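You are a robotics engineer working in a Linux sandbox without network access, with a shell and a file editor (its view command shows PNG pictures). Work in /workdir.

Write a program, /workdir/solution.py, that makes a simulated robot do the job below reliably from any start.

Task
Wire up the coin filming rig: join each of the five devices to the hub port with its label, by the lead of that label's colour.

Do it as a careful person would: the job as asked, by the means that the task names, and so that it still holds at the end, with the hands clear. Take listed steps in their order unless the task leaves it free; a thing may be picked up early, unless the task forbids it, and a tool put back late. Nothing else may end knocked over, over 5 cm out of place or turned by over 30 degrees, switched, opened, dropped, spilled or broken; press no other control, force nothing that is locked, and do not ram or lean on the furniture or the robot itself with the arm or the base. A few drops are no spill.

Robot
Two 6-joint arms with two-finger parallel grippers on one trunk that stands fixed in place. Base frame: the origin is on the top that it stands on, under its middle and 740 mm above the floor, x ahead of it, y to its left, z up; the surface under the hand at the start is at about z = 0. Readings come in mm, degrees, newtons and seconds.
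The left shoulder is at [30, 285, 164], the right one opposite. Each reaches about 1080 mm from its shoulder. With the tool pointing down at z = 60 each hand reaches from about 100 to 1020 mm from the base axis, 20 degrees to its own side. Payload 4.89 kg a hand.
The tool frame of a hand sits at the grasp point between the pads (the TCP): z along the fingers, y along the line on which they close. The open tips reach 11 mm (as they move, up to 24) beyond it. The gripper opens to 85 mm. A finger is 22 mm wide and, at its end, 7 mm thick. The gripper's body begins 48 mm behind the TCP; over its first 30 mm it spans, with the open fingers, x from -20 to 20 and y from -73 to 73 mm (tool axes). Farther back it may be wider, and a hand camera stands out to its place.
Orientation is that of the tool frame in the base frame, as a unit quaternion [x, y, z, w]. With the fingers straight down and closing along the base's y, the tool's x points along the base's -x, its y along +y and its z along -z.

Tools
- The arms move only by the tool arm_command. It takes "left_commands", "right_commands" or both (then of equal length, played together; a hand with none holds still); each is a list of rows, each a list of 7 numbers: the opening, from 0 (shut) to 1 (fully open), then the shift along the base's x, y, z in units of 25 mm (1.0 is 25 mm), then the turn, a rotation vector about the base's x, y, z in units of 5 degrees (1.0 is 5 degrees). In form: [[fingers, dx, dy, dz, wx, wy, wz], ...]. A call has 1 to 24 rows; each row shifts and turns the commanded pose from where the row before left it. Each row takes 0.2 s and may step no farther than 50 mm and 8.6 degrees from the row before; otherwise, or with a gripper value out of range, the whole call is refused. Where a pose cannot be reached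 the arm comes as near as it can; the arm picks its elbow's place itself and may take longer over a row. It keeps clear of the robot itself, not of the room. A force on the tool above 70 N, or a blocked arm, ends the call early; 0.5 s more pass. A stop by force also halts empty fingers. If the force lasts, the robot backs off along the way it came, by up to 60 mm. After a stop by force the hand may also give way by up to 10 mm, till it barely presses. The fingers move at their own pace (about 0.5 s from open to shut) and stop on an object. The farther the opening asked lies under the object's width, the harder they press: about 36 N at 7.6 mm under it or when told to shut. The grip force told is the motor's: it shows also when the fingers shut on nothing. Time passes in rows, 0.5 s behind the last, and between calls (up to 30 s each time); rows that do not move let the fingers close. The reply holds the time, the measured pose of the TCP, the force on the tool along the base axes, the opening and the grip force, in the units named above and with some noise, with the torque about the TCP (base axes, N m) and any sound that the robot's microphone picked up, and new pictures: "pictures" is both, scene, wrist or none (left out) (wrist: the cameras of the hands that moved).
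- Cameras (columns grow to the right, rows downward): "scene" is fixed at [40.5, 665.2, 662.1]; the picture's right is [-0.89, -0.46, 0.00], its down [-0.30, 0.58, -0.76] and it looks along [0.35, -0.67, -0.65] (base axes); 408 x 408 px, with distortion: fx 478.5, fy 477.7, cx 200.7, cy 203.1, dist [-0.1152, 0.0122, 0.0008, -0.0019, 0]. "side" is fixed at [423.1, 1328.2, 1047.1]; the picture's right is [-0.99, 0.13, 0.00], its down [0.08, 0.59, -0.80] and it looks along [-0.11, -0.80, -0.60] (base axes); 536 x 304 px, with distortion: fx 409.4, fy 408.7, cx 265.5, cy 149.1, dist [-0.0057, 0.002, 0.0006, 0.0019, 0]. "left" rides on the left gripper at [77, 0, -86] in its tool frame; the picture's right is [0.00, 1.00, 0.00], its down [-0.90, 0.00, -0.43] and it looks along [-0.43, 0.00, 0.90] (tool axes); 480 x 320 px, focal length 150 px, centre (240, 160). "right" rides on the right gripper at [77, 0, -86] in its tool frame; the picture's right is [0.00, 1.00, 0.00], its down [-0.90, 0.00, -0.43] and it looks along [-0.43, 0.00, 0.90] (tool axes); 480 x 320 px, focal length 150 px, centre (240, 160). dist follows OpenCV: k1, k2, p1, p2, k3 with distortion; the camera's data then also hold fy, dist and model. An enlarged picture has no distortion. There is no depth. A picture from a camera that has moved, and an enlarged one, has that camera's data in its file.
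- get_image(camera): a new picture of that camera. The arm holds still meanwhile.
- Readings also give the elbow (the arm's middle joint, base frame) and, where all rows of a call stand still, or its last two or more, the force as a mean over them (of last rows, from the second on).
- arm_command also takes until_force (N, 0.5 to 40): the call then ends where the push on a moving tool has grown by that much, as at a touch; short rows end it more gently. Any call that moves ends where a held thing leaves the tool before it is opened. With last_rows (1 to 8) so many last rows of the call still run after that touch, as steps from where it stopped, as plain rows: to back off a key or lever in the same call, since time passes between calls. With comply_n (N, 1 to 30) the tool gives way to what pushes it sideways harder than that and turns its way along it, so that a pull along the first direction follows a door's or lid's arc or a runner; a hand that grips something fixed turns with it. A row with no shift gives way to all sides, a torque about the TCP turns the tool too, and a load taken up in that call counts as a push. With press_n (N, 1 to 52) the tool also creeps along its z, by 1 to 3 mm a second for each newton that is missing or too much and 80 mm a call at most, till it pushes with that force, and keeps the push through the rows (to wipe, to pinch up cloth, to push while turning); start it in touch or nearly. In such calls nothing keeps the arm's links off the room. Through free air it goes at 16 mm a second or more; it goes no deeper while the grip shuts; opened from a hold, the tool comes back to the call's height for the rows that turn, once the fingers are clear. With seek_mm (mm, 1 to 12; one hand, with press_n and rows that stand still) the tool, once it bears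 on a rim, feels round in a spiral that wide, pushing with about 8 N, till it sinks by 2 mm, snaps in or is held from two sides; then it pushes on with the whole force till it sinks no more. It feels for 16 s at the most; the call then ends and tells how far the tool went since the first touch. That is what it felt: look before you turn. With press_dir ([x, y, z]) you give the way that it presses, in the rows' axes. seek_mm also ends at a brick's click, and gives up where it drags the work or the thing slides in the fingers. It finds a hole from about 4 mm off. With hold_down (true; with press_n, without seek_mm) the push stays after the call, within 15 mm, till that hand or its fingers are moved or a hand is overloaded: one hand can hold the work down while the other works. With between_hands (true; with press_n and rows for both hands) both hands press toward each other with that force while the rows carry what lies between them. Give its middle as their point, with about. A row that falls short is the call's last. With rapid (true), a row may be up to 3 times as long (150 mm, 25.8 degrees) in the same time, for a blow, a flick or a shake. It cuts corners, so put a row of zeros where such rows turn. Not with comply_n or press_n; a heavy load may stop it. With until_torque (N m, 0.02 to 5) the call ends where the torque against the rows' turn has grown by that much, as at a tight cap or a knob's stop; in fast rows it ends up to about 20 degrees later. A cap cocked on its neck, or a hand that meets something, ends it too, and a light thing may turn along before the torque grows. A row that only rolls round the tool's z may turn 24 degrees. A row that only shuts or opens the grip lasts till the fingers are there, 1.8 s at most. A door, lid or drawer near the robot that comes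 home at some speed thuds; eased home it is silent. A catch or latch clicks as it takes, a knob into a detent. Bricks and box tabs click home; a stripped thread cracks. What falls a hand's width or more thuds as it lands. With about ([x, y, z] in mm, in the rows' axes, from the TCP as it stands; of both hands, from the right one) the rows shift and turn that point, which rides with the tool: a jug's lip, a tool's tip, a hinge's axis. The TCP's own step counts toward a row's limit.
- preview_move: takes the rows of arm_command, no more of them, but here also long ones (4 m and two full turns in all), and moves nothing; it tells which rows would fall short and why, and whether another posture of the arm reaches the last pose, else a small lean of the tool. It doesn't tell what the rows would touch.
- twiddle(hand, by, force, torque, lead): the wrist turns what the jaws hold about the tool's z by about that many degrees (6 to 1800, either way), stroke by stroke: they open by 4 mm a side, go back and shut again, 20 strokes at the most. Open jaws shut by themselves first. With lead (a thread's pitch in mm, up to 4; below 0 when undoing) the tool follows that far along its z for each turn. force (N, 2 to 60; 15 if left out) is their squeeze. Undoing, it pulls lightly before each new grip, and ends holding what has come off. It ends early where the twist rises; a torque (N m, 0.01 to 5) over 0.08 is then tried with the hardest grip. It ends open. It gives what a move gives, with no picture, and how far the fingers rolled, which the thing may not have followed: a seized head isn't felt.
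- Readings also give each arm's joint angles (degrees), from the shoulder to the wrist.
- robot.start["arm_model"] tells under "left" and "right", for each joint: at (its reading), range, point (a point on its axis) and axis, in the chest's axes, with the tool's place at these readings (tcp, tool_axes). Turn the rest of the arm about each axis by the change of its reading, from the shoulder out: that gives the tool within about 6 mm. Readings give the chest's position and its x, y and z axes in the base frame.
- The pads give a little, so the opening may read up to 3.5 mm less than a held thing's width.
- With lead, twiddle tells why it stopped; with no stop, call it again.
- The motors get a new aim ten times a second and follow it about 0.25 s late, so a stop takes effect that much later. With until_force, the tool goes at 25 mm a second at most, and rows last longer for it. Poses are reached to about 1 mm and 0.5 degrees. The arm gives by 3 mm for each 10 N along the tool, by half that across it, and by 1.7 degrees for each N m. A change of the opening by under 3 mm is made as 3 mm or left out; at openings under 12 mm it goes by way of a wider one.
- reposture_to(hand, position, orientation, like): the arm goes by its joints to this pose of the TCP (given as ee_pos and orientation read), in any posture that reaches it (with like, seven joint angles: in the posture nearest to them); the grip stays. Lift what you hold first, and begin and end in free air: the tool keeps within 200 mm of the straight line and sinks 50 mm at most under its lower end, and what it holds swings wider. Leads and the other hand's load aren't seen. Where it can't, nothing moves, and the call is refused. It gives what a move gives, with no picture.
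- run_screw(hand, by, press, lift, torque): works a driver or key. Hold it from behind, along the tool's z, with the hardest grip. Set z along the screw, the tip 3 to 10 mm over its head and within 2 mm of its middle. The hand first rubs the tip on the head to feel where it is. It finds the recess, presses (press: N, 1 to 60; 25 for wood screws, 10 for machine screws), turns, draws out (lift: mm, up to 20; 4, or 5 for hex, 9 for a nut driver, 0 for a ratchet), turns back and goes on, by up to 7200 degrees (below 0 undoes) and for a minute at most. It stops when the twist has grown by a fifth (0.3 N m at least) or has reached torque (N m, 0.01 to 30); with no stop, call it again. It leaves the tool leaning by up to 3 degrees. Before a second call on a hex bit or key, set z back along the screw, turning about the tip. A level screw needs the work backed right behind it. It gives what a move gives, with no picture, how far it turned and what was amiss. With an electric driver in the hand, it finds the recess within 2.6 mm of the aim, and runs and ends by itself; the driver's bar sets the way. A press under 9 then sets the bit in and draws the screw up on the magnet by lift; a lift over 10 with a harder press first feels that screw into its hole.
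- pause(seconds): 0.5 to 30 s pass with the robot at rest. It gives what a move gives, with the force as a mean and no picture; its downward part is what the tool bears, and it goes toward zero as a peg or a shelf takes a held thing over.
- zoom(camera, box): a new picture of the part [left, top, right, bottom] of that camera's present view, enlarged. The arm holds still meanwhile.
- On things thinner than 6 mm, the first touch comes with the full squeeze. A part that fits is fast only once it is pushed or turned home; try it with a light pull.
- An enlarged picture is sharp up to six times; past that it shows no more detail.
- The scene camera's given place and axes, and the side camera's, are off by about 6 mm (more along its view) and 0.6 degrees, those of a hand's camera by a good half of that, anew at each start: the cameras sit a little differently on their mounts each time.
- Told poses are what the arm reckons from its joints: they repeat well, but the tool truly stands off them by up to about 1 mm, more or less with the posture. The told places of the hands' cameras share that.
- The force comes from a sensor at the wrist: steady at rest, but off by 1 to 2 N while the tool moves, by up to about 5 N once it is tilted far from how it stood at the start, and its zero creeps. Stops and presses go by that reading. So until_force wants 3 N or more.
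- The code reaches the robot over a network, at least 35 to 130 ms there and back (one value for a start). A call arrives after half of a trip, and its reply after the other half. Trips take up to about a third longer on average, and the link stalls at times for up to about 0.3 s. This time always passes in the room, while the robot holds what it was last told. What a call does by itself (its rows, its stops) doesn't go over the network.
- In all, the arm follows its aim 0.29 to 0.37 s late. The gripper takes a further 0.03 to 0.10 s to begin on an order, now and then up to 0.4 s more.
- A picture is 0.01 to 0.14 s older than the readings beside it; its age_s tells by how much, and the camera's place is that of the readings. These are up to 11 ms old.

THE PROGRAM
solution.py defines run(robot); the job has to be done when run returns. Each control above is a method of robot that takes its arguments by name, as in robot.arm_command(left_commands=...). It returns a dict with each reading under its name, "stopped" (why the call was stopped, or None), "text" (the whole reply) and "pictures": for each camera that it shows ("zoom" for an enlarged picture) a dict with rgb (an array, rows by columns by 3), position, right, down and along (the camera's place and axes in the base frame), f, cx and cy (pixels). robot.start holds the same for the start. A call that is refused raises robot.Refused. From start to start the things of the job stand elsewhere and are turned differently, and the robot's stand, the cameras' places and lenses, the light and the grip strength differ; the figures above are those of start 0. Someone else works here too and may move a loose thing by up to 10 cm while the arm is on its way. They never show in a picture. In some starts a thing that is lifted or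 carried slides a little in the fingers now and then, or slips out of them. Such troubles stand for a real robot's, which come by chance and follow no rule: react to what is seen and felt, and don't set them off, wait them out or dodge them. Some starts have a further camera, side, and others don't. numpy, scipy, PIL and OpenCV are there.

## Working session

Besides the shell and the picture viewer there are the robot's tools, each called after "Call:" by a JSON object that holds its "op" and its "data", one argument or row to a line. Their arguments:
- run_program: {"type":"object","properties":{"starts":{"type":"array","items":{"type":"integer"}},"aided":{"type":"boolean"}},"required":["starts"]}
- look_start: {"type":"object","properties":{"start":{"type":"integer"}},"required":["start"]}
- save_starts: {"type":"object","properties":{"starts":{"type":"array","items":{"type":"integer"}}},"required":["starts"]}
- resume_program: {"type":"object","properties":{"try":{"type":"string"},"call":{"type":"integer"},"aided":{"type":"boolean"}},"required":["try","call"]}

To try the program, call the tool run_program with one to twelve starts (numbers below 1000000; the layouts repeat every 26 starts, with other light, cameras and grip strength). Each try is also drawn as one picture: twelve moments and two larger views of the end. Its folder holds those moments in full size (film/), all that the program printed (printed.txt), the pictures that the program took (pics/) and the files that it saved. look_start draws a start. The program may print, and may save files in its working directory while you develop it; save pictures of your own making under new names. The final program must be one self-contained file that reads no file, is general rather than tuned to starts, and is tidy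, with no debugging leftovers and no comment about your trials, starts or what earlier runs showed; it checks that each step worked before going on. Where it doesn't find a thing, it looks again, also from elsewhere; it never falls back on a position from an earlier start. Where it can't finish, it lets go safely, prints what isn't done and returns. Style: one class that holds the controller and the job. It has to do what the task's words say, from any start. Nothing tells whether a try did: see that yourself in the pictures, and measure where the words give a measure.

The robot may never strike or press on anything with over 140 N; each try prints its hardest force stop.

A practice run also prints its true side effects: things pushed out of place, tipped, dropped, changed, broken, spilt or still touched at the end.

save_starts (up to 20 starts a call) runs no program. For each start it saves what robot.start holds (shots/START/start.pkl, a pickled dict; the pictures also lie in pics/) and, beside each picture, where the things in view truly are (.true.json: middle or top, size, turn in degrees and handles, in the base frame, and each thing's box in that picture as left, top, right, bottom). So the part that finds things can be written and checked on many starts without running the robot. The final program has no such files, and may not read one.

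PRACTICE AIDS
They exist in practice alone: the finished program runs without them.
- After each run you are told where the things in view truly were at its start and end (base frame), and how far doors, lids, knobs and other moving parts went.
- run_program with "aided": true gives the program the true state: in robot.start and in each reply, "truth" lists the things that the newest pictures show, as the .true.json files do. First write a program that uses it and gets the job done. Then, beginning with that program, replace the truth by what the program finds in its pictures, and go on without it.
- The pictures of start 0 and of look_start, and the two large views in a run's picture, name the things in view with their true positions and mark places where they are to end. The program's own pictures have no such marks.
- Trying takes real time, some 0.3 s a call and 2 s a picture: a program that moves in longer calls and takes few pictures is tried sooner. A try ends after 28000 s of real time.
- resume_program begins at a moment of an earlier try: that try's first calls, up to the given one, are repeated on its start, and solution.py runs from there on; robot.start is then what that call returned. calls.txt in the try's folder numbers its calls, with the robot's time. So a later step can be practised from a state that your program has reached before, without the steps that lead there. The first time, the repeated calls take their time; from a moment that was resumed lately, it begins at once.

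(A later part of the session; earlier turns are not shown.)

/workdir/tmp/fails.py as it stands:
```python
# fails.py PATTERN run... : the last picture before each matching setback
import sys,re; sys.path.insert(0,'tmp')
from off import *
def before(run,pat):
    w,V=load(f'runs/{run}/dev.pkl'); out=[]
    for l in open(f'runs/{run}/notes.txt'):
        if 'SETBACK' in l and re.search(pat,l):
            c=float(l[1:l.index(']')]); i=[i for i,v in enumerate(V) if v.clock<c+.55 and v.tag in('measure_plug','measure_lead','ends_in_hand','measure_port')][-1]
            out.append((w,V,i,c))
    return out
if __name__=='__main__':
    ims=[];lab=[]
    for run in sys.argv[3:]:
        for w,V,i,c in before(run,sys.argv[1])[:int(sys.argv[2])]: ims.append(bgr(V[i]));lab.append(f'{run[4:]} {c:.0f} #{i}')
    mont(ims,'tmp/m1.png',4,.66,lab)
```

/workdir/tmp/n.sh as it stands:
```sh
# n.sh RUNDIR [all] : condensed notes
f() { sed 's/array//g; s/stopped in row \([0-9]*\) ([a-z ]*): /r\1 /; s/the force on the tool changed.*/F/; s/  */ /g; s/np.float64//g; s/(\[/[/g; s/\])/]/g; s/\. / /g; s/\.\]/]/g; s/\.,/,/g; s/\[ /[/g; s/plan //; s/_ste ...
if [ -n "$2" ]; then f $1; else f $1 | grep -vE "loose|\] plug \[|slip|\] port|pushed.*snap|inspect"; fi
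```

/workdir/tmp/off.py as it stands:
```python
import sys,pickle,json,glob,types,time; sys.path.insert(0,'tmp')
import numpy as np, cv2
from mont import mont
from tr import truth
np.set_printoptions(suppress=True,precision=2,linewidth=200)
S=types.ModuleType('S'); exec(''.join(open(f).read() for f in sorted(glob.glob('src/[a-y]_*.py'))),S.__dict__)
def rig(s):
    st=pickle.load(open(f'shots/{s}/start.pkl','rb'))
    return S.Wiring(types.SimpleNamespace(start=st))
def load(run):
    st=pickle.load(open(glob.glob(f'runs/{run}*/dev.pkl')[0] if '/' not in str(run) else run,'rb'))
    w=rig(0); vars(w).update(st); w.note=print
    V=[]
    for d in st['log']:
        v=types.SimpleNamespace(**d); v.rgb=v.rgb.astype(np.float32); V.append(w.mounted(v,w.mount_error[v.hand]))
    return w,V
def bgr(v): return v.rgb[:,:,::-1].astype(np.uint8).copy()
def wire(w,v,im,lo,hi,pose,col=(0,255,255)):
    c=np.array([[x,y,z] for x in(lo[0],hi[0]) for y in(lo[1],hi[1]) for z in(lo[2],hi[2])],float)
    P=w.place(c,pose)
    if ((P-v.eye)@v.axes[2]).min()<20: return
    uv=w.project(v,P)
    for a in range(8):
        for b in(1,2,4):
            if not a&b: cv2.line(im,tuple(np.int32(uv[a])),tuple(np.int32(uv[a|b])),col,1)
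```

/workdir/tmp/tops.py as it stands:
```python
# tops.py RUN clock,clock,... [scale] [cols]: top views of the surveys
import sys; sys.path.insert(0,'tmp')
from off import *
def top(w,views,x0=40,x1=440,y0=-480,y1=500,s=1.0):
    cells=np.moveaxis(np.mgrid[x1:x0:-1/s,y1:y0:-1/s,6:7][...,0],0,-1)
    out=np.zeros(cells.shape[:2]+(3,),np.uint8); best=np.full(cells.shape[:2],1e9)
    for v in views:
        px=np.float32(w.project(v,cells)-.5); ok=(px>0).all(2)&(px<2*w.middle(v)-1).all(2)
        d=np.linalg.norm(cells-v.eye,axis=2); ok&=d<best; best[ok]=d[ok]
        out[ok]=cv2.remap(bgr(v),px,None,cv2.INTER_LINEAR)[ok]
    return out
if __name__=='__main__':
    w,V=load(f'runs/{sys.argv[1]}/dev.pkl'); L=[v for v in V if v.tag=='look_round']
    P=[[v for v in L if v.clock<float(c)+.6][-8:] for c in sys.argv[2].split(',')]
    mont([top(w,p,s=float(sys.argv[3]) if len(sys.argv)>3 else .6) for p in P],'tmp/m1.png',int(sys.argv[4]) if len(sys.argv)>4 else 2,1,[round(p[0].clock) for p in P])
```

Call:
{"op": "run_program", "data": {
  "starts": [104,109,110,115,121,120,124,127,106,114,119,111]
}}

```text
start 104: the program ran to its end; ended at 695 s after 476 calls; force stops 0; side effects: none; picture: runs/034_start104/film.png
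truly, at the start (base frame, mm): yellow lead middle [211.0, 103.0, 3.0]; yellow plug middle [140.0, 200.0, 6.0], turned 26.0 degrees; yellow plug middle [167.0, 228.0, 6.0], turned 22.0 degrees; red lead middle [286.0, 107.0, 4.0]; red plug middle [311.0, 240.0, 6.0], turned -19.0 degrees; red plug middle [350.0, 214.0, 6.0], turned -16.0 degrees; blue lead middle [169.0, 52.0, 3.0]; blue plug middle [244.0, -59.0, 6.0], turned -145.0 degrees; blue plug middle [258.0, -26.0, 6.0], turned -140.0 degrees; white lead middle [281.0, -117.0, 3.0]; white plug middle [336.0, -233.0, 6.0], turned -144.0 degrees; white plug middle [373.0, -206.0, 6.0], turned -144.0 degrees; green lead middle [272.0, -369.0, 3.0]; green plug middle [222.0, -489.0, 6.0], turned 168.0 degrees; green plug middle [267.0, -499.0, 6.0], turned 168.0 degrees; video camera middle [454.0, -371.0, 110.0], turned -94.0 degrees
truly, at the end (base frame, mm): yellow lead middle [304.0, 170.0, 16.0]; yellow plug middle [394.0, 323.0, 26.0], turned -71.0 degrees; yellow plug middle [403.0, 37.0, 26.0], turned -91.0 degrees; red lead middle [310.0, 105.0, 14.0]; red plug middle [405.0, 220.0, 26.0], turned -89.0 degrees; red plug middle [405.0, -1.0, 26.0], turned -90.0 degrees; blue lead middle [282.0, 42.0, 12.0]; blue plug middle [403.0, -40.0, 26.0], turned -90.0 degrees; blue plug middle [402.0, 120.0, 26.0], turned -90.0 degrees; white lead middle [283.0, -151.0, 10.0]; white plug middle [403.0, -229.0, 26.0], turned -90.0 degrees; white plug middle [402.0, -78.0, 26.0], turned -89.0 degrees; green lead middle [294.0, -241.0, 13.0]; green plug middle [403.0, -371.0, 26.0], turned -93.0 degrees; green plug middle [405.0, -116.0, 26.0], turned -90.0 degrees; ring light middle [454.0, 343.0, 126.0],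 turned -71.0 degrees
284 green lead lies out of rea; 591 right arm was stopped on i; 695 ('filled', 10); real 1895

start 109: the program ran to its end; ended at 615 s after 407 calls; force stops 0; side effects: none; picture: runs/034_start109/film.png
truly, at the start (base frame, mm): yellow lead middle [230.0, 288.0, 3.0]; yellow plug middle [172.0, 396.0, 6.0], turned 28.0 degrees; yellow plug middle [213.0, 417.0, 6.0], turned 28.0 degrees; red lead middle [338.0, 112.0, 4.0]; red plug middle [279.0, 223.0, 6.0], turned 11.0 degrees; red plug middle [317.0, 243.0, 6.0], turned 21.0 degrees; blue lead middle [293.0, 140.0, 4.0]; blue plug middle [190.0, 55.0, 6.0], turned 141.0 degrees; blue plug middle [234.0, 32.0, 8.0], turned 135.0 degrees; white lead middle [273.0, -27.0, 3.0]; white plug middle [276.0, -158.0, 6.0], turned -150.0 degrees; white plug middle [316.0, -135.0, 6.0], turned -150.0 degrees; green lead middle [224.0, -253.0, 3.0]; green plug middle [191.0, -378.0, 6.0], turned 176.0 degrees; green plug middle [237.0, -382.0, 6.0], turned 176.0 degrees; microphone middle [465.0, 270.0, 96.0], turned -90.0 degrees
truly, at the end (base frame, mm): yellow lead middle [305.0, 225.0, 14.0]; yellow plug middle [403.0, 378.0, 26.0], turned -88.0 degrees; yellow plug middle [403.0, 86.0, 26.0], turned -90.0 degrees; red lead middle [344.0, 130.0, 17.0]; red plug middle [405.0, 269.0, 26.0], turned -89.0 degrees; red plug middle [405.0, 48.0, 26.0], turned -91.0 degrees; blue lead middle [331.0, 115.0, 19.0]; blue plug middle [402.0, 10.0, 26.0], turned -90.0 degrees; blue plug middle [402.0, 170.0, 26.0], turned -90.0 degrees; white lead middle [284.0, -87.0, 11.0]; white plug middle [402.0, -180.0, 26.0], turned -90.0 degrees; white plug middle [402.0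, -28.0, 26.0], turned -90.0 degrees; green lead middle [290.0, -184.0, 13.0]; green plug middle [397.0, -320.0, 26.0], turned -106.0 degrees; green plug middle [404.0, -66.0, 26.0], turned -90.0 degrees; video camera middle [457.0, -335.0, 110.0], turned -103.0 degrees
615 ('filled', 10); real 1699

start 110: the program ran to its end; ended at 646 s after 419 calls; force stops 0; side effects: none; picture: runs/034_start110/film.png
truly, at the start (base frame, mm): yellow lead middle [239.0, 199.0, 3.0]; yellow plug middle [144.0, 285.0, 6.0], turned 37.0 degrees; yellow plug middle [181.0, 313.0, 6.0], turned 37.0 degrees; red lead middle [271.0, -19.0, 4.0]; red plug middle [297.0, 109.0, 6.0], turned -25.0 degrees; red plug middle [343.0, 89.0, 6.0], turned -17.0 degrees; blue lead middle [232.0, -2.0, 3.0]; blue plug middle [157.0, -107.0, 6.0], turned 155.0 degrees; blue plug middle [201.0, -124.0, 6.0], turned 153.0 degrees; white lead middle [309.0, -54.0, 3.0]; white plug middle [307.0, -179.0, 6.0], turned -170.0 degrees; white plug middle [352.0, -176.0, 6.0], turned -169.0 degrees; green lead middle [256.0, -202.0, 3.0]; green plug middle [259.0, -332.0, 6.0], turned -169.0 degrees; green plug middle [304.0, -323.0, 6.0], turned -169.0 degrees; video camera middle [427.0, -368.0, 110.0], turned -88.0 degrees
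truly, at the end (base frame, mm): yellow lead middle [317.0, 179.0, 17.0]; yellow plug middle [400.0, 326.0, 26.0], turned -83.0 degrees; yellow plug middle [403.0, 36.0, 26.0], turned -91.0 degrees; red lead middle [291.0, 94.0, 11.0]; red plug middle [405.0, 220.0, 26.0], turned -90.0 degrees; red plug middle [405.0, -2.0, 26.0], turned -90.0 degrees; blue lead middle [286.0, 52.0, 12.0]; blue plug middle [402.0, -40.0, 26.0], turned -90.0 degrees; blue plug middle [402.0, 120.0, 26.0], turned -90.0 degrees; white lead middle [283.0, -144.0, 9.0]; white plug middle [402.0, -230.0, 26.0], turned -91.0 degrees; white plug middle [402.0, -78.0, 26.0], turned -90.0 degrees; green lead middle [296.0, -242.0, 12.0]; green plug middle [404.0, -368.0, 26.0], turned -89.0 degrees; green plug middle [404.0, -116.0, 26.0], turned -90.0 degrees; video camera middle [465.0, -366.0, 110.0], turned -89.0 degrees
325 green plug does not go int; 646 ('filled', 10); real 1802

start 115: the program ran to its end; ended at 844 s after 592 calls; force stops 0; side effects: none; picture: runs/034_start115/film.png
truly, at the start (base frame, mm): yellow lead middle [151.0, 248.0, 3.0]; yellow plug middle [206.0, 363.0, 6.0], turned -36.0 degrees; yellow plug middle [244.0, 336.0, 6.0], turned -36.0 degrees; red lead middle [321.0, 22.0, 3.0]; red plug middle [334.0, 153.0, 6.0], turned -21.0 degrees; red plug middle [378.0, 136.0, 6.0], turned -10.0 degrees; blue lead middle [178.0, -40.0, 3.0]; blue plug middle [184.0, -168.0, 6.0], turned -167.0 degrees; blue plug middle [229.0, -157.0, 6.0], turned -167.0 degrees; white lead middle [314.0, -92.0, 3.0]; white plug middle [292.0, -227.0, 6.0], turned -178.0 degrees; white plug middle [338.0, -205.0, 6.0], turned 171.0 degrees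; green lead middle [207.0, -228.0, 25.0]; green plug middle [208.0, -337.0, 6.0], turned -155.0 degrees; green plug middle [250.0, -318.0, 6.0], turned -155.0 degrees; video camera middle [465.0, -370.0, 110.0], turned -90.0 degrees
truly, at the end (base frame, mm): yellow lead middle [303.0, 178.0, 13.0]; yellow plug middle [397.0, 334.0, 26.0], turned -79.0 degrees; yellow plug middle [403.0, 36.0, 26.0], turned -89.0 degrees; red lead middle [331.0, 68.0, 21.0]; red plug middle [400.0, 207.0, 26.0], turned -82.0 degrees; red plug middle [405.0, -2.0, 26.0], turned -91.0 degrees; blue lead middle [282.0, 39.0, 11.0]; blue plug middle [402.0, -40.0, 26.0], turned -90.0 degrees; blue plug middle [402.0, 120.0, 26.0], turned -90.0 degrees; white lead middle [334.0, -84.0, 12.0]; white plug middle [403.0, -230.0, 26.0], turned -90.0 degrees; white plug middle [402.0, -78.0, 26.0], turned -90.0 degrees; green lead middle [316.0, -245.0, 24.0]; green plug middle [405.0, -370.0, 26.0], turned -90.0 degrees; green plug middle [405.0, -116.0, 26.0], turned -90.0 degrees; ring light middle [459.0, 345.0, 126.0], turned -80.0 degrees
246 left arm was stopped on it; 844 ('filled', 10); real 2150

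start 121: the program ran to its end; ended at 745 s after 478 calls; force stops 0; side effects: none; picture: runs/034_start121/film.png
truly, at the start (base frame, mm): yellow lead middle [306.0, 187.0, 3.0]; yellow plug middle [260.0, 307.0, 6.0], turned 10.0 degrees; yellow plug middle [305.0, 315.0, 6.0], turned 10.0 degrees; red lead middle [240.0, 1.0, 3.0]; red plug middle [228.0, 121.0, 6.0], turned 11.0 degrees; red plug middle [273.0, 130.0, 6.0], turned 11.0 degrees; blue lead middle [248.0, 53.0, 5.0]; blue plug middle [265.0, -39.0, 6.0], turned 160.0 degrees; blue plug middle [310.0, -53.0, 6.0], turned 160.0 degrees; white lead middle [281.0, -154.0, 3.0]; white plug middle [259.0, -280.0, 6.0], turned -179.0 degrees; white plug middle [305.0, -279.0, 6.0], turned -179.0 degrees; green lead middle [231.0, -366.0, 3.0]; green plug middle [256.0, -496.0, 6.0], turned 170.0 degrees; video camera middle [396.0, -387.0, 110.0], turned -107.0 degrees; microphone middle [415.0, 220.0, 96.0], turned -90.0 degrees
truly, at the end (base frame, mm): yellow lead middle [296.0, 182.0, 16.0]; yellow plug middle [353.0, 36.0, 26.0], turned -90.0 degrees; yellow plug middle [352.0, 325.0, 26.0], turned 93.0 degrees; red lead middle [277.0, 93.0, 9.0]; red plug middle [355.0, 220.0, 26.0], turned -89.0 degrees; red plug middle [355.0, -2.0, 26.0], turned -90.0 degrees; blue lead middle [241.0, 11.0, 14.0]; blue plug middle [352.0, -40.0, 26.0], turned -90.0 degrees; blue plug middle [352.0, 120.0, 26.0], turned -90.0 degrees; white lead middle [265.0, -134.0, 15.0]; white plug middle [353.0, -230.0, 26.0], turned -90.0 degrees; white plug middle [352.0, -78.0, 26.0], turned -89.0 degrees; green lead middle [241.0, -242.0, 14.0]; green plug middle [347.0, -379.0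, 26.0], turned -106.0 degrees; green plug middle [355.0, -116.0, 26.0], turned -90.0 degrees; ring light middle [416.0, 326.0, 126.0], turned -90.0 degrees
745 ('filled', 10); real 1892

start 120: the program ran to its end; ended at 1589 s after 1447 calls; force stops 0; side effects: none; picture: runs/034_start120/film.png
truly, at the start (base frame, mm): yellow lead middle [318.0, 401.0, 3.0]; yellow plug middle [310.0, 528.0, 6.0], turned -7.0 degrees; yellow plug middle [356.0, 523.0, 6.0], turned -7.0 degrees; red lead middle [299.0, 94.0, 5.0]; red plug middle [289.0, 224.0, 6.0], turned -7.0 degrees; red plug middle [335.0, 219.0, 6.0], turned -7.0 degrees; blue lead middle [122.0, 18.0, 3.0]; blue plug middle [177.0, -98.0, 6.0], turned -144.0 degrees; blue plug middle [215.0, -71.0, 6.0], turned -144.0 degrees; white lead middle [270.0, 16.0, 3.0]; white plug middle [285.0, -111.0, 6.0], turned -163.0 degrees; white plug middle [329.0, -97.0, 6.0], turned -163.0 degrees; green lead middle [240.0, -160.0, 3.0]; green plug middle [222.0, -249.0, 6.0], turned 147.0 degrees; green plug middle [260.0, -274.0, 6.0], turned 147.0 degrees; preview monitor middle [449.0, -134.0, 91.0], turned -89.0 degrees
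truly, at the end (base frame, mm): yellow lead middle [302.0, 280.0, 12.0]; yellow plug middle [401.0, 425.0, 26.0], turned -87.0 degrees; yellow plug middle [403.0, 136.0, 26.0], turned -90.0 degrees; red lead middle [291.0, 212.0, 9.0]; red plug middle [405.0, 320.0, 26.0], turned -90.0 degrees; red plug middle [405.0, 98.0, 26.0], turned -90.0 degrees; blue lead middle [306.0, 95.0, 26.0]; blue plug middle [402.0, 60.0, 27.0], turned -89.0 degrees; blue plug middle [402.0, 220.0, 26.0], turned -89.0 degrees; white lead middle [328.0, 8.0, 18.0]; white plug middle [402.0, -133.0, 25.0], turned 90.0 degrees; white plug middle [402.0, 22.0, 26.0], turned -90.0 degrees; green lead middle [303.0, -144.0, 15.0]; green plug middle [405.0, -270.0, 26.0], turned -90.0 degrees; green plug middle [404.0, -16.0, 26.0], turned -90.0 degrees; video camera middle [466.0, -270.0, 110.0], turned -90.0 degrees
555 white plug is not as it wa; 582 white plug is not as it wa; 609 white plug is not as it wa; 634 white plug is not as it wa; 660 white plug is not as it wa; 775 white plug is not as it wa; 807 white plug is not as it wa; 858 white plug is not as it wa; 895 white lead is not as it wa; 941 left arm was stopped on it; 1064 white plug is not as it wa; 1098 white plug is not as it wa; 1134 white plug is not as it wa; 1168 white plug is not as it wa; 1202 white plug is not as it wa; 1245 left arm was stopped on it; 1351 white plug is not as it wa; 1385 white plug is not as it wa; 1422 thing lies beside the whit; 1481 white plug is not as it wa; 1505 white plug is not as it wa; 1588 ('filled', 10); real 3791

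start 124: the program ran to its end; ended at 558 s after 381 calls; force stops 0; side effects: none; picture: runs/034_start124/film.png
truly, at the start (base frame, mm): yellow lead middle [302.0, 152.0, 3.0]; yellow plug middle [213.0, 243.0, 6.0], turned 31.0 degrees; yellow plug middle [252.0, 269.0, 6.0], turned 33.0 degrees; red lead middle [334.0, 65.0, 5.0]; red plug middle [288.0, 190.0, 6.0], turned 14.0 degrees; red plug middle [330.0, 192.0, 6.0], turned 14.0 degrees; blue lead middle [259.0, -57.0, 3.0]; blue plug middle [184.0, -159.0, 6.0], turned 153.0 degrees; blue plug middle [224.0, -182.0, 6.0], turned 156.0 degrees; white lead middle [325.0, -211.0, 3.0]; white plug middle [283.0, -332.0, 6.0], turned 171.0 degrees; white plug middle [329.0, -339.0, 6.0], turned 171.0 degrees; green lead middle [217.0, -228.0, 3.0]; green plug middle [156.0, -343.0, 6.0], turned 163.0 degrees; green plug middle [200.0, -357.0, 6.0], turned 162.0 degrees; video camera middle [464.0, -376.0, 110.0], turned -91.0 degrees
truly, at the end (base frame, mm): yellow lead middle [329.0, 173.0, 27.0]; yellow plug middle [397.0, 327.0, 26.0], turned -57.0 degrees; yellow plug middle [403.0, 37.0, 26.0], turned -92.0 degrees; red lead middle [293.0, 103.0, 9.0]; red plug middle [403.0, 220.0, 26.0], turned -89.0 degrees; red plug middle [404.0, -2.0, 26.0], turned -91.0 degrees; blue lead middle [302.0, 47.0, 18.0]; blue plug middle [402.0, -40.0, 26.0], turned -91.0 degrees; blue plug middle [402.0, 120.0, 26.0], turned -89.0 degrees; white lead middle [301.0, -146.0, 11.0]; white plug middle [402.0, -230.0, 26.0], turned -91.0 degrees; white plug middle [402.0, -78.0, 26.0], turned -90.0 degrees; green lead middle [295.0, -246.0, 12.0]; green plug middle [403.0, -376.0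, 26.0], turned -91.0 degrees; green plug middle [404.0, -116.0, 26.0], turned -90.0 degrees; ring light middle [451.0, 361.0, 126.0], turned -58.0 degrees
558 ('filled', 10); real 1592

start 127: the program ran to its end; ended at 611 s after 411 calls; force stops 0; side effects: none; picture: runs/034_start127/film.png
truly, at the start (base frame, mm): yellow lead middle [235.0, 297.0, 3.0]; yellow plug middle [240.0, 425.0, 6.0], turned -13.0 degrees; yellow plug middle [285.0, 415.0, 6.0], turned -13.0 degrees; red lead middle [399.0, 81.0, 41.0]; red plug middle [317.0, 164.0, 6.0], turned 39.0 degrees; red plug middle [353.0, 193.0, 6.0], turned 39.0 degrees; blue lead middle [250.0, -34.0, 3.0]; blue plug middle [199.0, -151.0, 6.0], turned 167.0 degrees; blue plug middle [243.0, -161.0, 6.0], turned 167.0 degrees; white lead middle [289.0, -104.0, 3.0]; white plug middle [283.0, -234.0, 6.0], turned -144.0 degrees; white plug middle [321.0, -207.0, 6.0], turned -144.0 degrees; green lead middle [311.0, -324.0, 3.0]; green plug middle [322.0, -425.0, 6.0], turned 161.0 degrees; green plug middle [365.0, -440.0, 6.0], turned 161.0 degrees; video camera middle [465.0, -370.0, 110.0], turned -90.0 degrees
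truly, at the end (base frame, mm): yellow lead middle [301.0, 176.0, 16.0]; yellow plug middle [403.0, 320.0, 26.0], turned -89.0 degrees; yellow plug middle [403.0, 36.0, 26.0], turned -90.0 degrees; red lead middle [320.0, 109.0, 18.0]; red plug middle [405.0, 220.0, 26.0], turned 91.0 degrees; red plug middle [405.0, -2.0, 26.0], turned -90.0 degrees; blue lead middle [282.0, 41.0, 13.0]; blue plug middle [403.0, -40.0, 26.0], turned -90.0 degrees; blue plug middle [402.0, 120.0, 26.0], turned -90.0 degrees; white lead middle [290.0, -125.0, 11.0]; white plug middle [403.0, -230.0, 26.0], turned -90.0 degrees; white plug middle [402.0, -78.0, 26.0], turned -90.0 degrees; green lead middle [298.0, -255.0, 12.0]; green plug middle [405.0, -370.0, 26.0], turned -90.0 degrees; green plug middle [405.0, -116.0, 26.0], turned -90.0 degrees; ring light middle [466.0, 320.0, 126.0], turned -90.0 degrees
478 left arm was stopped on it; 611 ('filled', 10); real 1563

start 106: the program ran to its end; ended at 662 s after 431 calls; force stops 0; side effects: none; picture: runs/034_start106/film.png
truly, at the start (base frame, mm): yellow lead middle [163.0, 199.0, 3.0]; yellow plug middle [105.0, 312.0, 6.0], turned 17.0 degrees; yellow plug middle [149.0, 326.0, 6.0], turned 17.0 degrees; red lead middle [370.0, 79.0, 3.0]; red plug middle [317.0, 211.0, 6.0], turned 10.0 degrees; red plug middle [370.0, 195.0, 6.0], turned 24.0 degrees; blue lead middle [106.0, 107.0, 3.0]; blue plug middle [140.0, -16.0, 6.0], turned -154.0 degrees; blue plug middle [181.0, 4.0, 6.0], turned -154.0 degrees; white lead middle [361.0, -43.0, 4.0]; white plug middle [305.0, -163.0, 6.0], turned 168.0 degrees; white plug middle [359.0, -168.0, 6.0], turned 161.0 degrees; green lead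 middle [230.0, -275.0, 3.0]; green plug middle [176.0, -393.0, 6.0], turned 166.0 degrees; green plug middle [221.0, -405.0, 6.0], turned 166.0 degrees; video camera middle [465.0, -320.0, 110.0], turned -90.0 degrees
truly, at the end (base frame, mm): yellow lead middle [301.0, 227.0, 12.0]; yellow plug middle [403.0, 369.0, 26.0], turned -89.0 degrees; yellow plug middle [403.0, 86.0, 26.0], turned -90.0 degrees; red lead middle [340.0, 121.0, 13.0]; red plug middle [405.0, 269.0, 26.0], turned 91.0 degrees; red plug middle [405.0, 48.0, 26.0], turned -90.0 degrees; blue lead middle [282.0, 88.0, 12.0]; blue plug middle [402.0, 10.0, 26.0], turned -90.0 degrees; blue plug middle [402.0, 170.0, 26.0], turned -90.0 degrees; white lead middle [301.0, -54.0, 12.0]; white plug middle [399.0, -179.0, 26.0], turned -93.0 degrees; white plug middle [402.0, -28.0, 26.0], turned -90.0 degrees; green lead middle [295.0, -193.0, 13.0]; green plug middle [405.0, -320.0, 26.0], turned -90.0 degrees; green plug middle [404.0, -66.0, 26.0], turned -90.0 degrees; video camera middle [466.0, -320.0, 110.0], turned -90.0 degrees
662 ('filled', 10); real 1692

start 114: the program ran to its end; ended at 934 s after 633 calls; force stops 0; side effects: none; picture: runs/034_start114/film.png
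truly, at the start (base frame, mm): yellow lead middle [286.0, 322.0, 3.0]; yellow plug middle [299.0, 406.0, 6.0], turned 31.0 degrees; yellow plug middle [339.0, 430.0, 6.0], turned 31.0 degrees; red lead middle [368.0, 203.0, 4.0]; red plug middle [292.0, 293.0, 6.0], turned 29.0 degrees; red plug middle [332.0, 315.0, 6.0], turned 29.0 degrees; blue lead middle [269.0, 98.0, 3.0]; blue plug middle [188.0, 0.0, 6.0], turned 151.0 degrees; blue plug middle [228.0, -23.0, 6.0], turned 151.0 degrees; white lead middle [358.0, -113.0, 3.0]; white plug middle [331.0, -238.0, 6.0], turned 178.0 degrees; white plug middle [377.0, -240.0, 6.0], turned 178.0 degrees; green lead middle [85.0, -198.0, 3.0]; green plug middle [136.0, -318.0, 6.0], turned -146.0 degrees; green plug middle [174.0, -292.0, 6.0], turned -146.0 degrees; preview monitor middle [465.0, -130.0, 91.0], turned -90.0 degrees
truly, at the end (base frame, mm): yellow lead middle [313.0, 293.0, 9.0]; yellow plug middle [403.0, 430.0, 26.0], turned -89.0 degrees; yellow plug middle [402.0, 136.0, 26.0], turned -90.0 degrees; red lead middle [373.0, 180.0, 23.0]; red plug middle [405.0, 320.0, 26.0], turned -89.0 degrees; red plug middle [405.0, 98.0, 26.0], turned -90.0 degrees; blue lead middle [282.0, 141.0, 12.0]; blue plug middle [402.0, 60.0, 26.0], turned -90.0 degrees; blue plug middle [402.0, 220.0, 26.0], turned -90.0 degrees; white lead middle [307.0, -66.0, 15.0]; white plug middle [402.0, -130.0, 26.0], turned -91.0 degrees; white plug middle [402.0, 21.0, 26.0], turned -89.0 degrees; green lead middle [294.0, -137.0, 13.0]; green plug middle [405.0, -270.0, 26.0], turned -90.0 degrees; green plug middle [404.0, -17.0, 26.0], turned -90.0 degrees; video camera middle [466.0, -270.0, 110.0], turned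 -90.0 degrees
726 left arm was stopped on it; 809 left arm was stopped on it; 870 thing lies beside the red ; 924 thing lies beside the red ; 934 ('filled', 10); real 2243

start 119: the program ran to its end; ended at 613 s after 424 calls; force stops 0; side effects: none; picture: runs/034_start119/film.png
truly, at the start (base frame, mm): yellow lead middle [222.0, 213.0, 4.0]; yellow plug middle [134.0, 304.0, 6.0], turned 34.0 degrees; yellow plug middle [172.0, 330.0, 6.0], turned 34.0 degrees; red lead middle [266.0, 93.0, 3.0]; red plug middle [309.0, 215.0, 6.0], turned -31.0 degrees; red plug middle [349.0, 195.0, 6.0], turned -29.0 degrees; blue lead middle [164.0, 65.0, 3.0]; blue plug middle [150.0, -62.0, 6.0], turned -176.0 degrees; blue plug middle [196.0, -59.0, 6.0], turned -176.0 degrees; white lead middle [278.0, -150.0, 4.0]; white plug middle [269.0, -278.0, 6.0], turned -173.0 degrees; white plug middle [315.0, -271.0, 6.0], turned -173.0 degrees; green lead middle [265.0, -239.0, 3.0]; green plug middle [280.0, -370.0, 6.0], turned -160.0 degrees; green plug middle [323.0, -352.0, 6.0], turned -164.0 degrees; ring light middle [465.0, 370.0, 126.0], turned -90.0 degrees
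truly, at the end (base frame, mm): yellow lead middle [333.0, 204.0, 26.0]; yellow plug middle [402.0, 369.0, 26.0], turned -97.0 degrees; yellow plug middle [403.0, 86.0, 26.0], turned -91.0 degrees; red lead middle [329.0, 151.0, 34.0]; red plug middle [405.0, 270.0, 26.0], turned -90.0 degrees; red plug middle [405.0, 48.0, 26.0], turned -90.0 degrees; blue lead middle [326.0, 112.0, 30.0]; blue plug middle [402.0, 10.0, 26.0], turned -90.0 degrees; blue plug middle [402.0, 170.0, 26.0], turned -90.0 degrees; white lead middle [285.0, -85.0, 9.0]; white plug middle [398.0, -178.0, 26.0], turned -95.0 degrees; white plug middle [402.0, -28.0, 26.0], turned -90.0 degrees; green lead middle [296.0, -198.0, 12.0]; green plug middle [403.0, -328.0, 26.0], turned -88.0 degrees; green plug middle [405.0, -66.0, 26.0], turned -90.0 degrees; video camera middle [465.0, -325.0, 110.0], turned -88.0 degrees
383 fingers have not closed on; 613 ('filled', 10); real 1744

start 111: the program ran to its end; ended at 722 s after 485 calls; force stops 0; side effects: none; picture: runs/034_start111/film.png
truly, at the start (base frame, mm): yellow lead middle [232.0, 229.0, 3.0]; yellow plug middle [181.0, 346.0, 6.0], turned 13.0 degrees; yellow plug middle [226.0, 357.0, 6.0], turned 13.0 degrees; red lead middle [365.0, 57.0, 3.0]; red plug middle [322.0, 172.0, 6.0], turned 23.0 degrees; red plug middle [364.0, 190.0, 6.0], turned 23.0 degrees; blue lead middle [251.0, 4.0, 3.0]; blue plug middle [226.0, -121.0, 6.0], turned 179.0 degrees; blue plug middle [272.0, -122.0, 6.0], turned 179.0 degrees; white lead middle [353.0, -242.0, 3.0]; white plug middle [327.0, -367.0, 6.0], turned 179.0 degrees; white plug middle [373.0, -368.0, 6.0], turned 179.0 degrees; green lead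 middle [255.0, -375.0, 3.0]; green plug middle [260.0, -504.0, 6.0], turned -168.0 degrees; green plug middle [304.0, -495.0, 6.0], turned -168.0 degrees; video camera middle [459.0, -373.0, 110.0], turned -91.0 degrees
truly, at the end (base frame, mm): yellow lead middle [298.0, 179.0, 12.0]; yellow plug middle [399.0, 322.0, 26.0], turned -85.0 degrees; yellow plug middle [401.0, 41.0, 26.0], turned -90.0 degrees; red lead middle [335.0, 110.0, 12.0]; red plug middle [404.0, 219.0, 26.0], turned -89.0 degrees; red plug middle [403.0, 3.0, 26.0], turned -90.0 degrees; blue lead middle [282.0, 37.0, 9.0]; blue plug middle [401.0, -35.0, 26.0], turned -91.0 degrees; blue plug middle [402.0, 120.0, 26.0], turned -89.0 degrees; white lead middle [332.0, -126.0, 13.0]; white plug middle [402.0, -230.0, 26.0], turned -91.0 degrees; white plug middle [401.0, -75.0, 26.0], turned -86.0 degrees; green lead middle [296.0, -242.0, 13.0]; green plug middle [404.0, -374.0, 26.0], turned -91.0 degrees; green plug middle [404.0, -112.0, 26.0], turned -89.0 degrees; ring light middle [462.0, 327.0, 126.0], turned -86.0 degrees
442 thing lies beside the red ; 722 ('filled', 10); real 1768
```

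```bash
cd /workdir; for r in runs/034_*; do echo -n "$(basename $r): "; grep inspect $r/notes.txt | tail -10 | awk '{printf "%s%s %.1f/%.0f  ", substr($3,1,1),substr($4,1,1),$7,$8}'; echo; done; sh tmp/n.sh 034_start114 all | grep -E "^\[(7[0-9][0-9]|8[0-9][0-9]|9[0-9][0-9])\]" | awk '!/inspect/ || $7>0.9 || $8>4.5 || $8<-4.5' | grep -vE "loose|slip|\] port" | cut -c1-120;  python3 tmp/fails.py "white plug" 12 034_start120
```

```text
034_start104: gh -0.5/0  wh 0.4/1  bh -0.6/-1  rh -0.4/-0  yh -0.4/-1  yy -0.7/2  bb -0.5/0  rr -0.6/2  gg -0.3/-1  ww -0.0/-0  
034_start106: gh -0.3/-0  wh 0.0/-1  bh -0.3/1  rh -0.9/2  yh -0.6/2  yy -0.7/-1  rr -0.6/2  bb -0.2/1  gg -0.6/0  ww 0.1/-2  
034_start109: gh -0.4/-0  wh -0.0/-1  bh -0.5/0  rh -0.4/0  yh -0.7/1  gg -0.1/-4  yy -0.7/-0  bb -0.4/1  rr -0.7/2  ww -0.1/-2  
034_start110: gh -0.2/-0  wh 0.0/0  bh -0.4/-1  rh -0.3/-1  yh -0.4/-1  bb -0.3/1  yy -0.5/1  rr -0.5/2  gg -0.5/0  ww 0.0/-0  
034_start111: gh -0.3/0  wh 0.4/3  bh 0.1/-1  rh 0.4/-1  yh 0.1/-0  yy -0.5/-2  bb -0.2/1  rr -0.6/3  gg -0.2/-1  ww -0.0/-1  
034_start114: gh -0.4/-0  wh -0.0/1  bh -0.5/1  rh -0.0/1  yh 0.4/0  rr -0.7/-1  yy -0.6/0  bb -0.4/0  gg -0.5/-1  ww 0.1/-1  
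034_start115: gh -0.5/-0  wh -0.1/0  bh -0.3/-1  rh -0.4/-2  yh -0.2/1  yy -0.6/-1  bb -0.3/1  rr -0.2/3  gg -0.4/1  ww -0.1/-1  
034_start119: gh -0.5/-0  wh -0.0/-1  bh -0.6/1  rh -0.5/1  yh -0.8/2  yy -0.8/-1  bb -0.7/1  rr -0.7/2  gg -0.5/1  ww 0.1/-1  
034_start120: gh -0.6/0  wh 0.2/-1  bh -0.7/2  rh -0.5/2  yh -0.5/2  rr -0.6/-1  yy -0.8/0  bb -0.5/1  gg -0.6/-1  ww 0.3/-1  
034_start121: gh -0.4/-0  wh -0.0/1  bh -0.3/-1  rh -0.3/-1  yh -0.3/-1  yy -0.6/1  bb -0.5/1  rr -0.4/3  gg -0.1/-2  ww -0.1/-1  
034_start124: gh -0.1/0  wh 0.1/1  bh -0.4/-1  rh 0.5/-0  yh -0.3/-1  yy -0.5/2  bb -0.4/1  rr -0.4/2  gg 0.2/0  ww -0.0/-1  
034_start127: gh -0.4/-0  wh -0.1/0  bh -0.4/-1  rh -0.1/-1  yh -0.6/-1  bb -0.4/1  yy -0.7/-1  rr -0.6/3  gg -0.4/0  ww -0.1/-1  
[705] inspect red hub 0.67 0.0 1.02 3.71 0.53
[711] shift yellow hub [415 127 4] 1.84 0.02 (5 left [0 0 0] [270 -286] [355 153 -57] [302 180 -57])
[726] SETBACK the left arm was stopped on its way (r4 F
[749] plug [402.88 60.38 25.93 0.3 0 0.52] 0.98
[759] pushed [0.44 0.29 -0.27 -0.16 0.23 0.52] [0.0 0.1 0.8]
[765] pushed [4.23 0.12 -0.57 -0.29 0.13 1.9 ] [-0.1 0.8 0.7]
[773] inspect yellow hub 0.64 0.0 3.76 -0.51 0.14
[792] shift yellow hub [407 136 -6] 1.97 0.0 (5 left [0 0 0] [270 -286] [368 140 -18] [309 150 -18])
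[809] SETBACK the left arm was stopped on its way (r3 F
[820] inspect yellow hub 0.8 1.0 1.89 3.55 0.63
[832] plug [402.18 59.45 25.93 0.99 0 0.85] 0.96
[841] pushed [0.91 0.98 -0.37 -0.05 0.74 0.85] [3.4 4.7 0.7]
[846] pushed [2.75 1.06 -0.87 -0.06 0.74 1.54] [3.8 2.1 0.8]
[854] inspect yellow hub 0.78 1.0 1.92 4.2 0.65
[865] plug [406.05 97.69 27.14 -0.73 -0 -0.94] 0.73
[870] blocked 5.68
[870] SETBACK something lies beside the red lead
[874] inspect yellow hub 0.8 1.0 2.2 3.95 0.65
[886] plug [399.79 135.06 27.35 1.35 -0 0.96] 1.0
[896] pushed [4.08 -0.24 -0.42 -0.38 0.15 2.11] [0.8 1.2 0.0]
[900] pushed [3.88 -0.15 -0.24 -0.49 0.16 2.92] [-1.1 0.2 0.5]
[919] plug [406.16 97.8 27.14 -1.18 -0 -1.14] 0.74
[924] blocked 5.54
[924] SETBACK something lies beside the red lead
[934] filled 10
```

View /workdir/tmp/m1.png

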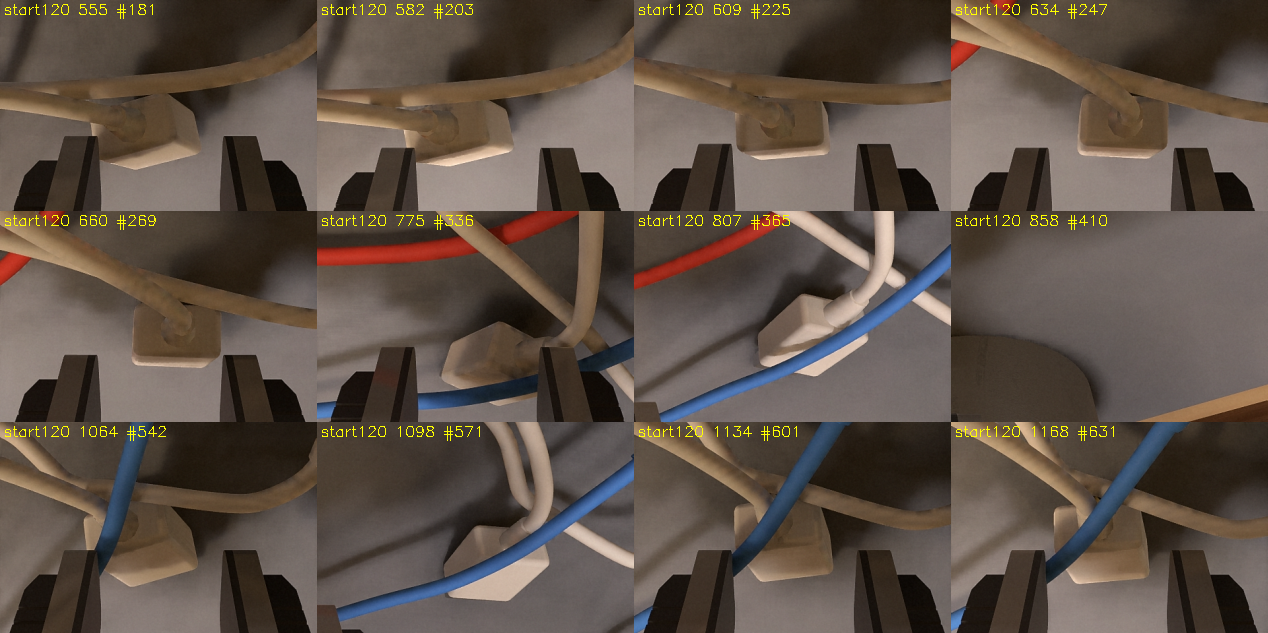

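```bash
cd /workdir; sh tmp/n.sh 034_start120 | grep -vE "SETBACK the white plug|lost" | cut -c1-125 | sed -n '8,60p'; python3 tmp/tops.py 034_start120 480,550,760,1055 0.65 2; cp tmp/m1.png tmp/m2.png;  python3 tmp/tops.py 034_start114 670,711,792,935 0.65 2
```

```text
[310] plug white white [287 -106 -73] 1.93 0.12 (20 right [0 0 -15] [270 286] [287 -106 -73] [371 -136 3])
[354] plug green hub [262 -273 -123] 2.4 0.03 (16 right [0 0 -20] [270 286] [262 -273 -123] [385 -17 0])
[403] plug green green [224 -248 -131] 2.37 0.03 (16 left [0 0 -20] [380 -340] [224 -248 -131] [383 -270 0])
[454] plug blue blue [209 -61 -57] 1.87 0.05 (17 left [0 0 -15] [270 -286] [209 -61 -57] [388 220 -0])
[525] pushed [1.47 -0.43 0.16 0.03 -0.45 0.25] [-1.4 -0.1 -0.9]
[529] pushed [1.51 -0.4 0.07 -0.07 -0.33 0.14] [-1.3 0.1 -0.8]
[544] plug white white [336 56 -184] 1.98 0.0 (20 left [0 0 -11] [270 -286] [336 56 -184] [388 -134 1])
[570] plug white white [335 53 -163] 1.79 0.0 (20 left [0 0 -15] [270 -286] [335 53 -163] [388 -134 1])
[597] shift white white [335 55 -175] 1.84 0.0 None
[597] plug white white [335 55 -175] 1.84 0.0 (20 left [0 0 -15] [270 -286] [335 55 -175] [388 -134 1])
[623] plug white white [335 71 -160] 1.84 0.01 (20 left [0 0 -15] [270 -286] [335 71 -160] [388 -134 1])
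[648] shift white white [335 71 -161] 1.83 0.01 None
[648] plug white white [335 71 -161] 1.83 0.01 (20 left [0 0 -15] [270 -286] [335 71 -161] [388 -134 1])
[686] shift white white [334 61 -162] 2.37 0.0 None
[686] shift white white [386 217 -179] 0 0.86 None
[686] plug blue hub [181 -95 -95] 2.4 0.0 (17 right [0 0 -15] [270 286] [181 -95 -95] [388 60 -0])
[750] shift white white [370 208 78] 0 0.91 None
[750] shift white white [370 208 78] 0 0.91 None
[763] shift white white [335 73 -143] 1.47 0.36 None
[763] shift white white [371 206 79] 0 0.79 None
[763] shift white white [335 73 -143] 1.47 0.36 (20 left [0 0 -10] [270 -286] [335 73 -143] [312 18 -131])
[800] shift white white [336 64 -147] 1.76 0.35 None
[800] shift white white [336 64 -147] 1.76 0.35 (20 left [0 0 -10] [270 -286] [336 64 -147] [309 11 -135])
[833] shift white white [368 204 83] 0 0.66 None
[833] shift white white [368 204 83] 0 0.66 None
[847] shift white white [369 205 80] 0 0.72 None
[847] plug white white [31 -70 -216] 1.56 0.03 (20 left [0 0 -25] [270 -286] [31 -70 -216] [388 -134 1])
[884] shift white white [365 207 84] 0 0.74 None
[884] shift white white [365 207 84] 0 0.74 (5 right [0 0 20] [270 286] [392 15 159] [345 -23 159])
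[895] SETBACK the white lead is not as it was seen
[921] shift white white [338 59 -165] 1.74 0.29 None
[921] shift white white [395 23 -222] 0 1.1 None
[921] shift white white [338 59 -165] 1.74 0.29 (5 left [0 0 20] [270 -286] [376 73 -144] [319 52 -144])
[941] SETBACK the left arm was stopped on its way (r4 F
[977] pushed [1.07 0.06 0.28 -0.2 -0.03 0.69] [-1.4 -1.4 -0.9]
[981] pushed [1.19 0.08 0.61 -0.08 -0.05 1.73] [-1.8 -0.7 -0.2]
[1011] pushed [0.79 0.29 0 -0.3 0.06 0.91] [-1.7 -1.1 -1.1]
[1015] pushed [0.81 0.29 0.3 -0.3 0.05 1.61] [-1.5 -0.6 -0.7]
[1039] shift white white [400 -311 -84] 1.61 0.0 None
[1039] shift white white [364 217 -166] 0 0.85 None
[1039] shift white white [400 -311 -84] 1.61 0.0 None
[1039] shift white white [364 217 -166] 0 0.85 None
[1053] shift white white [338 55 -134] 1.97 0.31 None
[1053] shift white white [327 39 -182] 0 0.13 None
[1053] shift white white [338 55 -134] 1.97 0.31 (20 left [0 0 -10] [270 -286] [338 55 -134] [281 38 -146])
[1090] shift white white [339 54 -135] 2.03 0.28 None
[1090] shift white white [339 54 -135] 2.03 0.28 (20 left [0 0 -10] [270 -286] [339 54 -135] [281 39 -147])
[1122] shift white white [339 39 -142] 1.43 0.43 None
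[1122] shift white white [410 -6 -48] 0 1.0 None
[1122] shift white white [339 39 -142] 1.43 0.43 (20 left [0 0 -10] [270 -286] [339 39 -142] [292 2 -142])
[1156] shift white white [338 40 -156] 1.51 0.38 None
[1156] shift white white [327 40 -183] 0 0.11 None
[1156] shift white white [338 40 -156] 1.51 0.38 (20 left [0 0 -10] [270 -286] [338 40 -156] [283 16 -156])
```

View /workdir/tmp/m2.png

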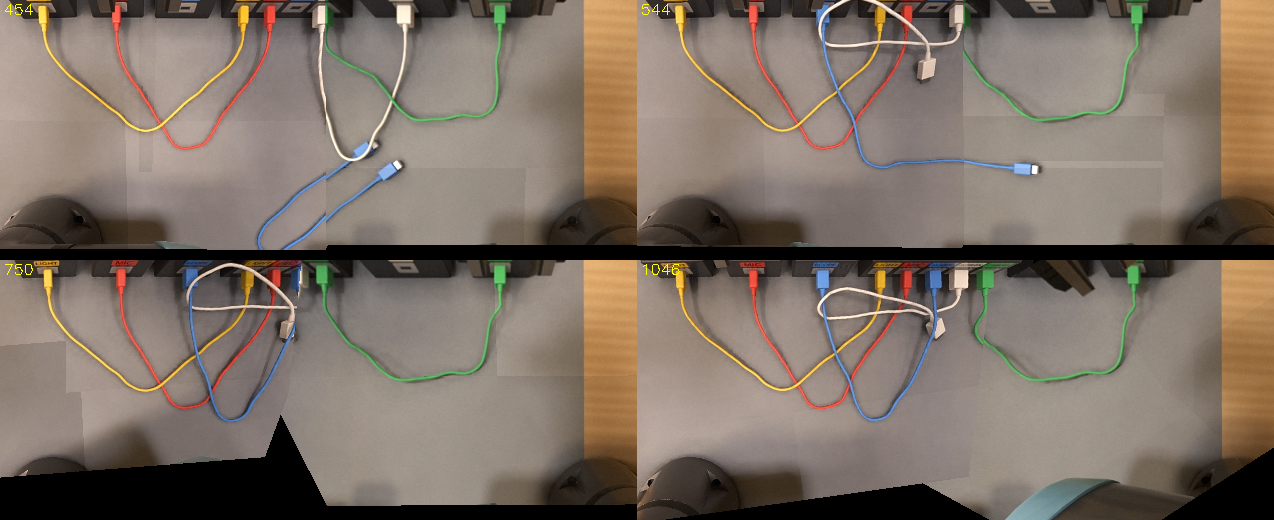

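```bash
cd /workdir; ls; wc -l src/*; cat mk.sh; cat tmp/x4.py; cat tmp/dev.py; cat tmp/ed.py
```

```text
__pycache__
mk.sh
pics
runs
shots
solution.py
src
start0
tmp
   78 src/a_head.py
  147 src/b_geom.py
  125 src/b_move.py
  332 src/c_vision.py
  177 src/d_survey.py
  209 src/e_plan.py
  311 src/f_work.py
 1379 total
cat src/[a-y]_*.py tmp/dev.py tmp/$1.py > solution.py; python3 -m py_compile solution.py
def run(robot):
    w = Dev(robot)
    try: w.work()
    finally: w.save(); print('real', round(time.time() - w.t0))


import pickle, time
np.set_printoptions(suppress=True, precision=2, linewidth=200)
class Dev(Wiring):
    def __init__(s, robot):
        s.log = []; s.t0 = time.time()
        super().__init__(robot)
    def note(s, *a):
        with open('notes.txt', 'a') as f:
            print(f"[{s.state['clock']:.0f}]", *[round(float(x), 2) if isinstance(x, (float, np.floating)) else x for x in a], file=f)
        if a and isinstance(a[0], str) and a[0] in ('SETBACK', 'filled'): print(f"{s.state['clock']:.0f}", str(a[1])[4:30] if a[0] == 'SETBACK' else a, end='; ')
    def zoom(s, hand, middle, width):
        v = super().zoom(hand, middle, width)
        import sys
        f = sys._getframe(1); tag = f.f_code.co_name
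        while tag in ('look', '<listcomp>'): f = f.f_back; tag = f.f_code.co_name
        d = dict(vars(v)); d['rgb'] = d['rgb'].astype(np.uint8)
        d.update(tag=tag, clock=s.state['clock'], pose=s.measured(hand), opening=s.state[hand + '_opening'])
        s.log.append(d); v.n = len(s.log) - 1
        return v
    def save(s):
        st = {k: v for k, v in vars(s).items() if k not in ('robot', 'state')}
        pickle.dump(st, open('dev.pkl', 'wb'))
    def show(s, hand, tag=''):
        r = s.state
        extra = {k: r[k] for k in r if not k.startswith(('left_', 'right_', 'chest')) and k not in ('clock', 'stopped', 'text', 'pictures', 'truth') and 'allow' not in k}
        s.note(tag, s.measured(hand), 'F', r[hand + '_wrist_force'], r[hand + '_opening'], r['stopped'], extra)
def resumed(robot, run):
    import glob
    st = pickle.load(open(glob.glob(f'/workdir/runs/{run}*/dev.pkl')[0], 'rb'))
    state = robot.start
    w = Dev.__new__(Dev); vars(w).update(st); w.robot = robot; w.state = state; w.log = []
    state['pictures'] = pickle.load(open('/workdir/shots/0/start.pkl', 'rb'))['pictures']
    w.pose = {h: w.measured(h, w.pose[h][3]) for h in HANDS}
    return w
def rows_for(w, way, opening=.4):
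    tcp, axes = w.tool(way)
    turns = Rotation.from_matrix(axes[1:] @ axes[:-1].transpose(0, 2, 1))
    return np.c_[np.full(len(way) - 1, opening), np.diff(tcp, axis=0) / 25, turns.as_rotvec(degrees=True) / 5].tolist()
import glob
def _find(a):
    fs=[f for f in sorted(glob.glob('/workdir/src/*.py')) if a in open(f).read()]
    if len(fs)!=1 or open(fs[0]).read().count(a)!=1: print('!! FAILED',len(fs),repr(a[:70])); return None
    return fs[0]
def sub(a,b):
    f=_find(a)
    if f: s=open(f).read(); open(f,'w').write(s.replace(a,b))
def between(a,b,new):
    f=_find(a)
    if f:
        s=open(f).read(); i=s.index(a)
        if b and b not in s[i:]: print('!! FAILED end',b); return
        j=s.index(b,i) if b else len(s); open(f,'w').write(s[:i]+new+s[j:])
```

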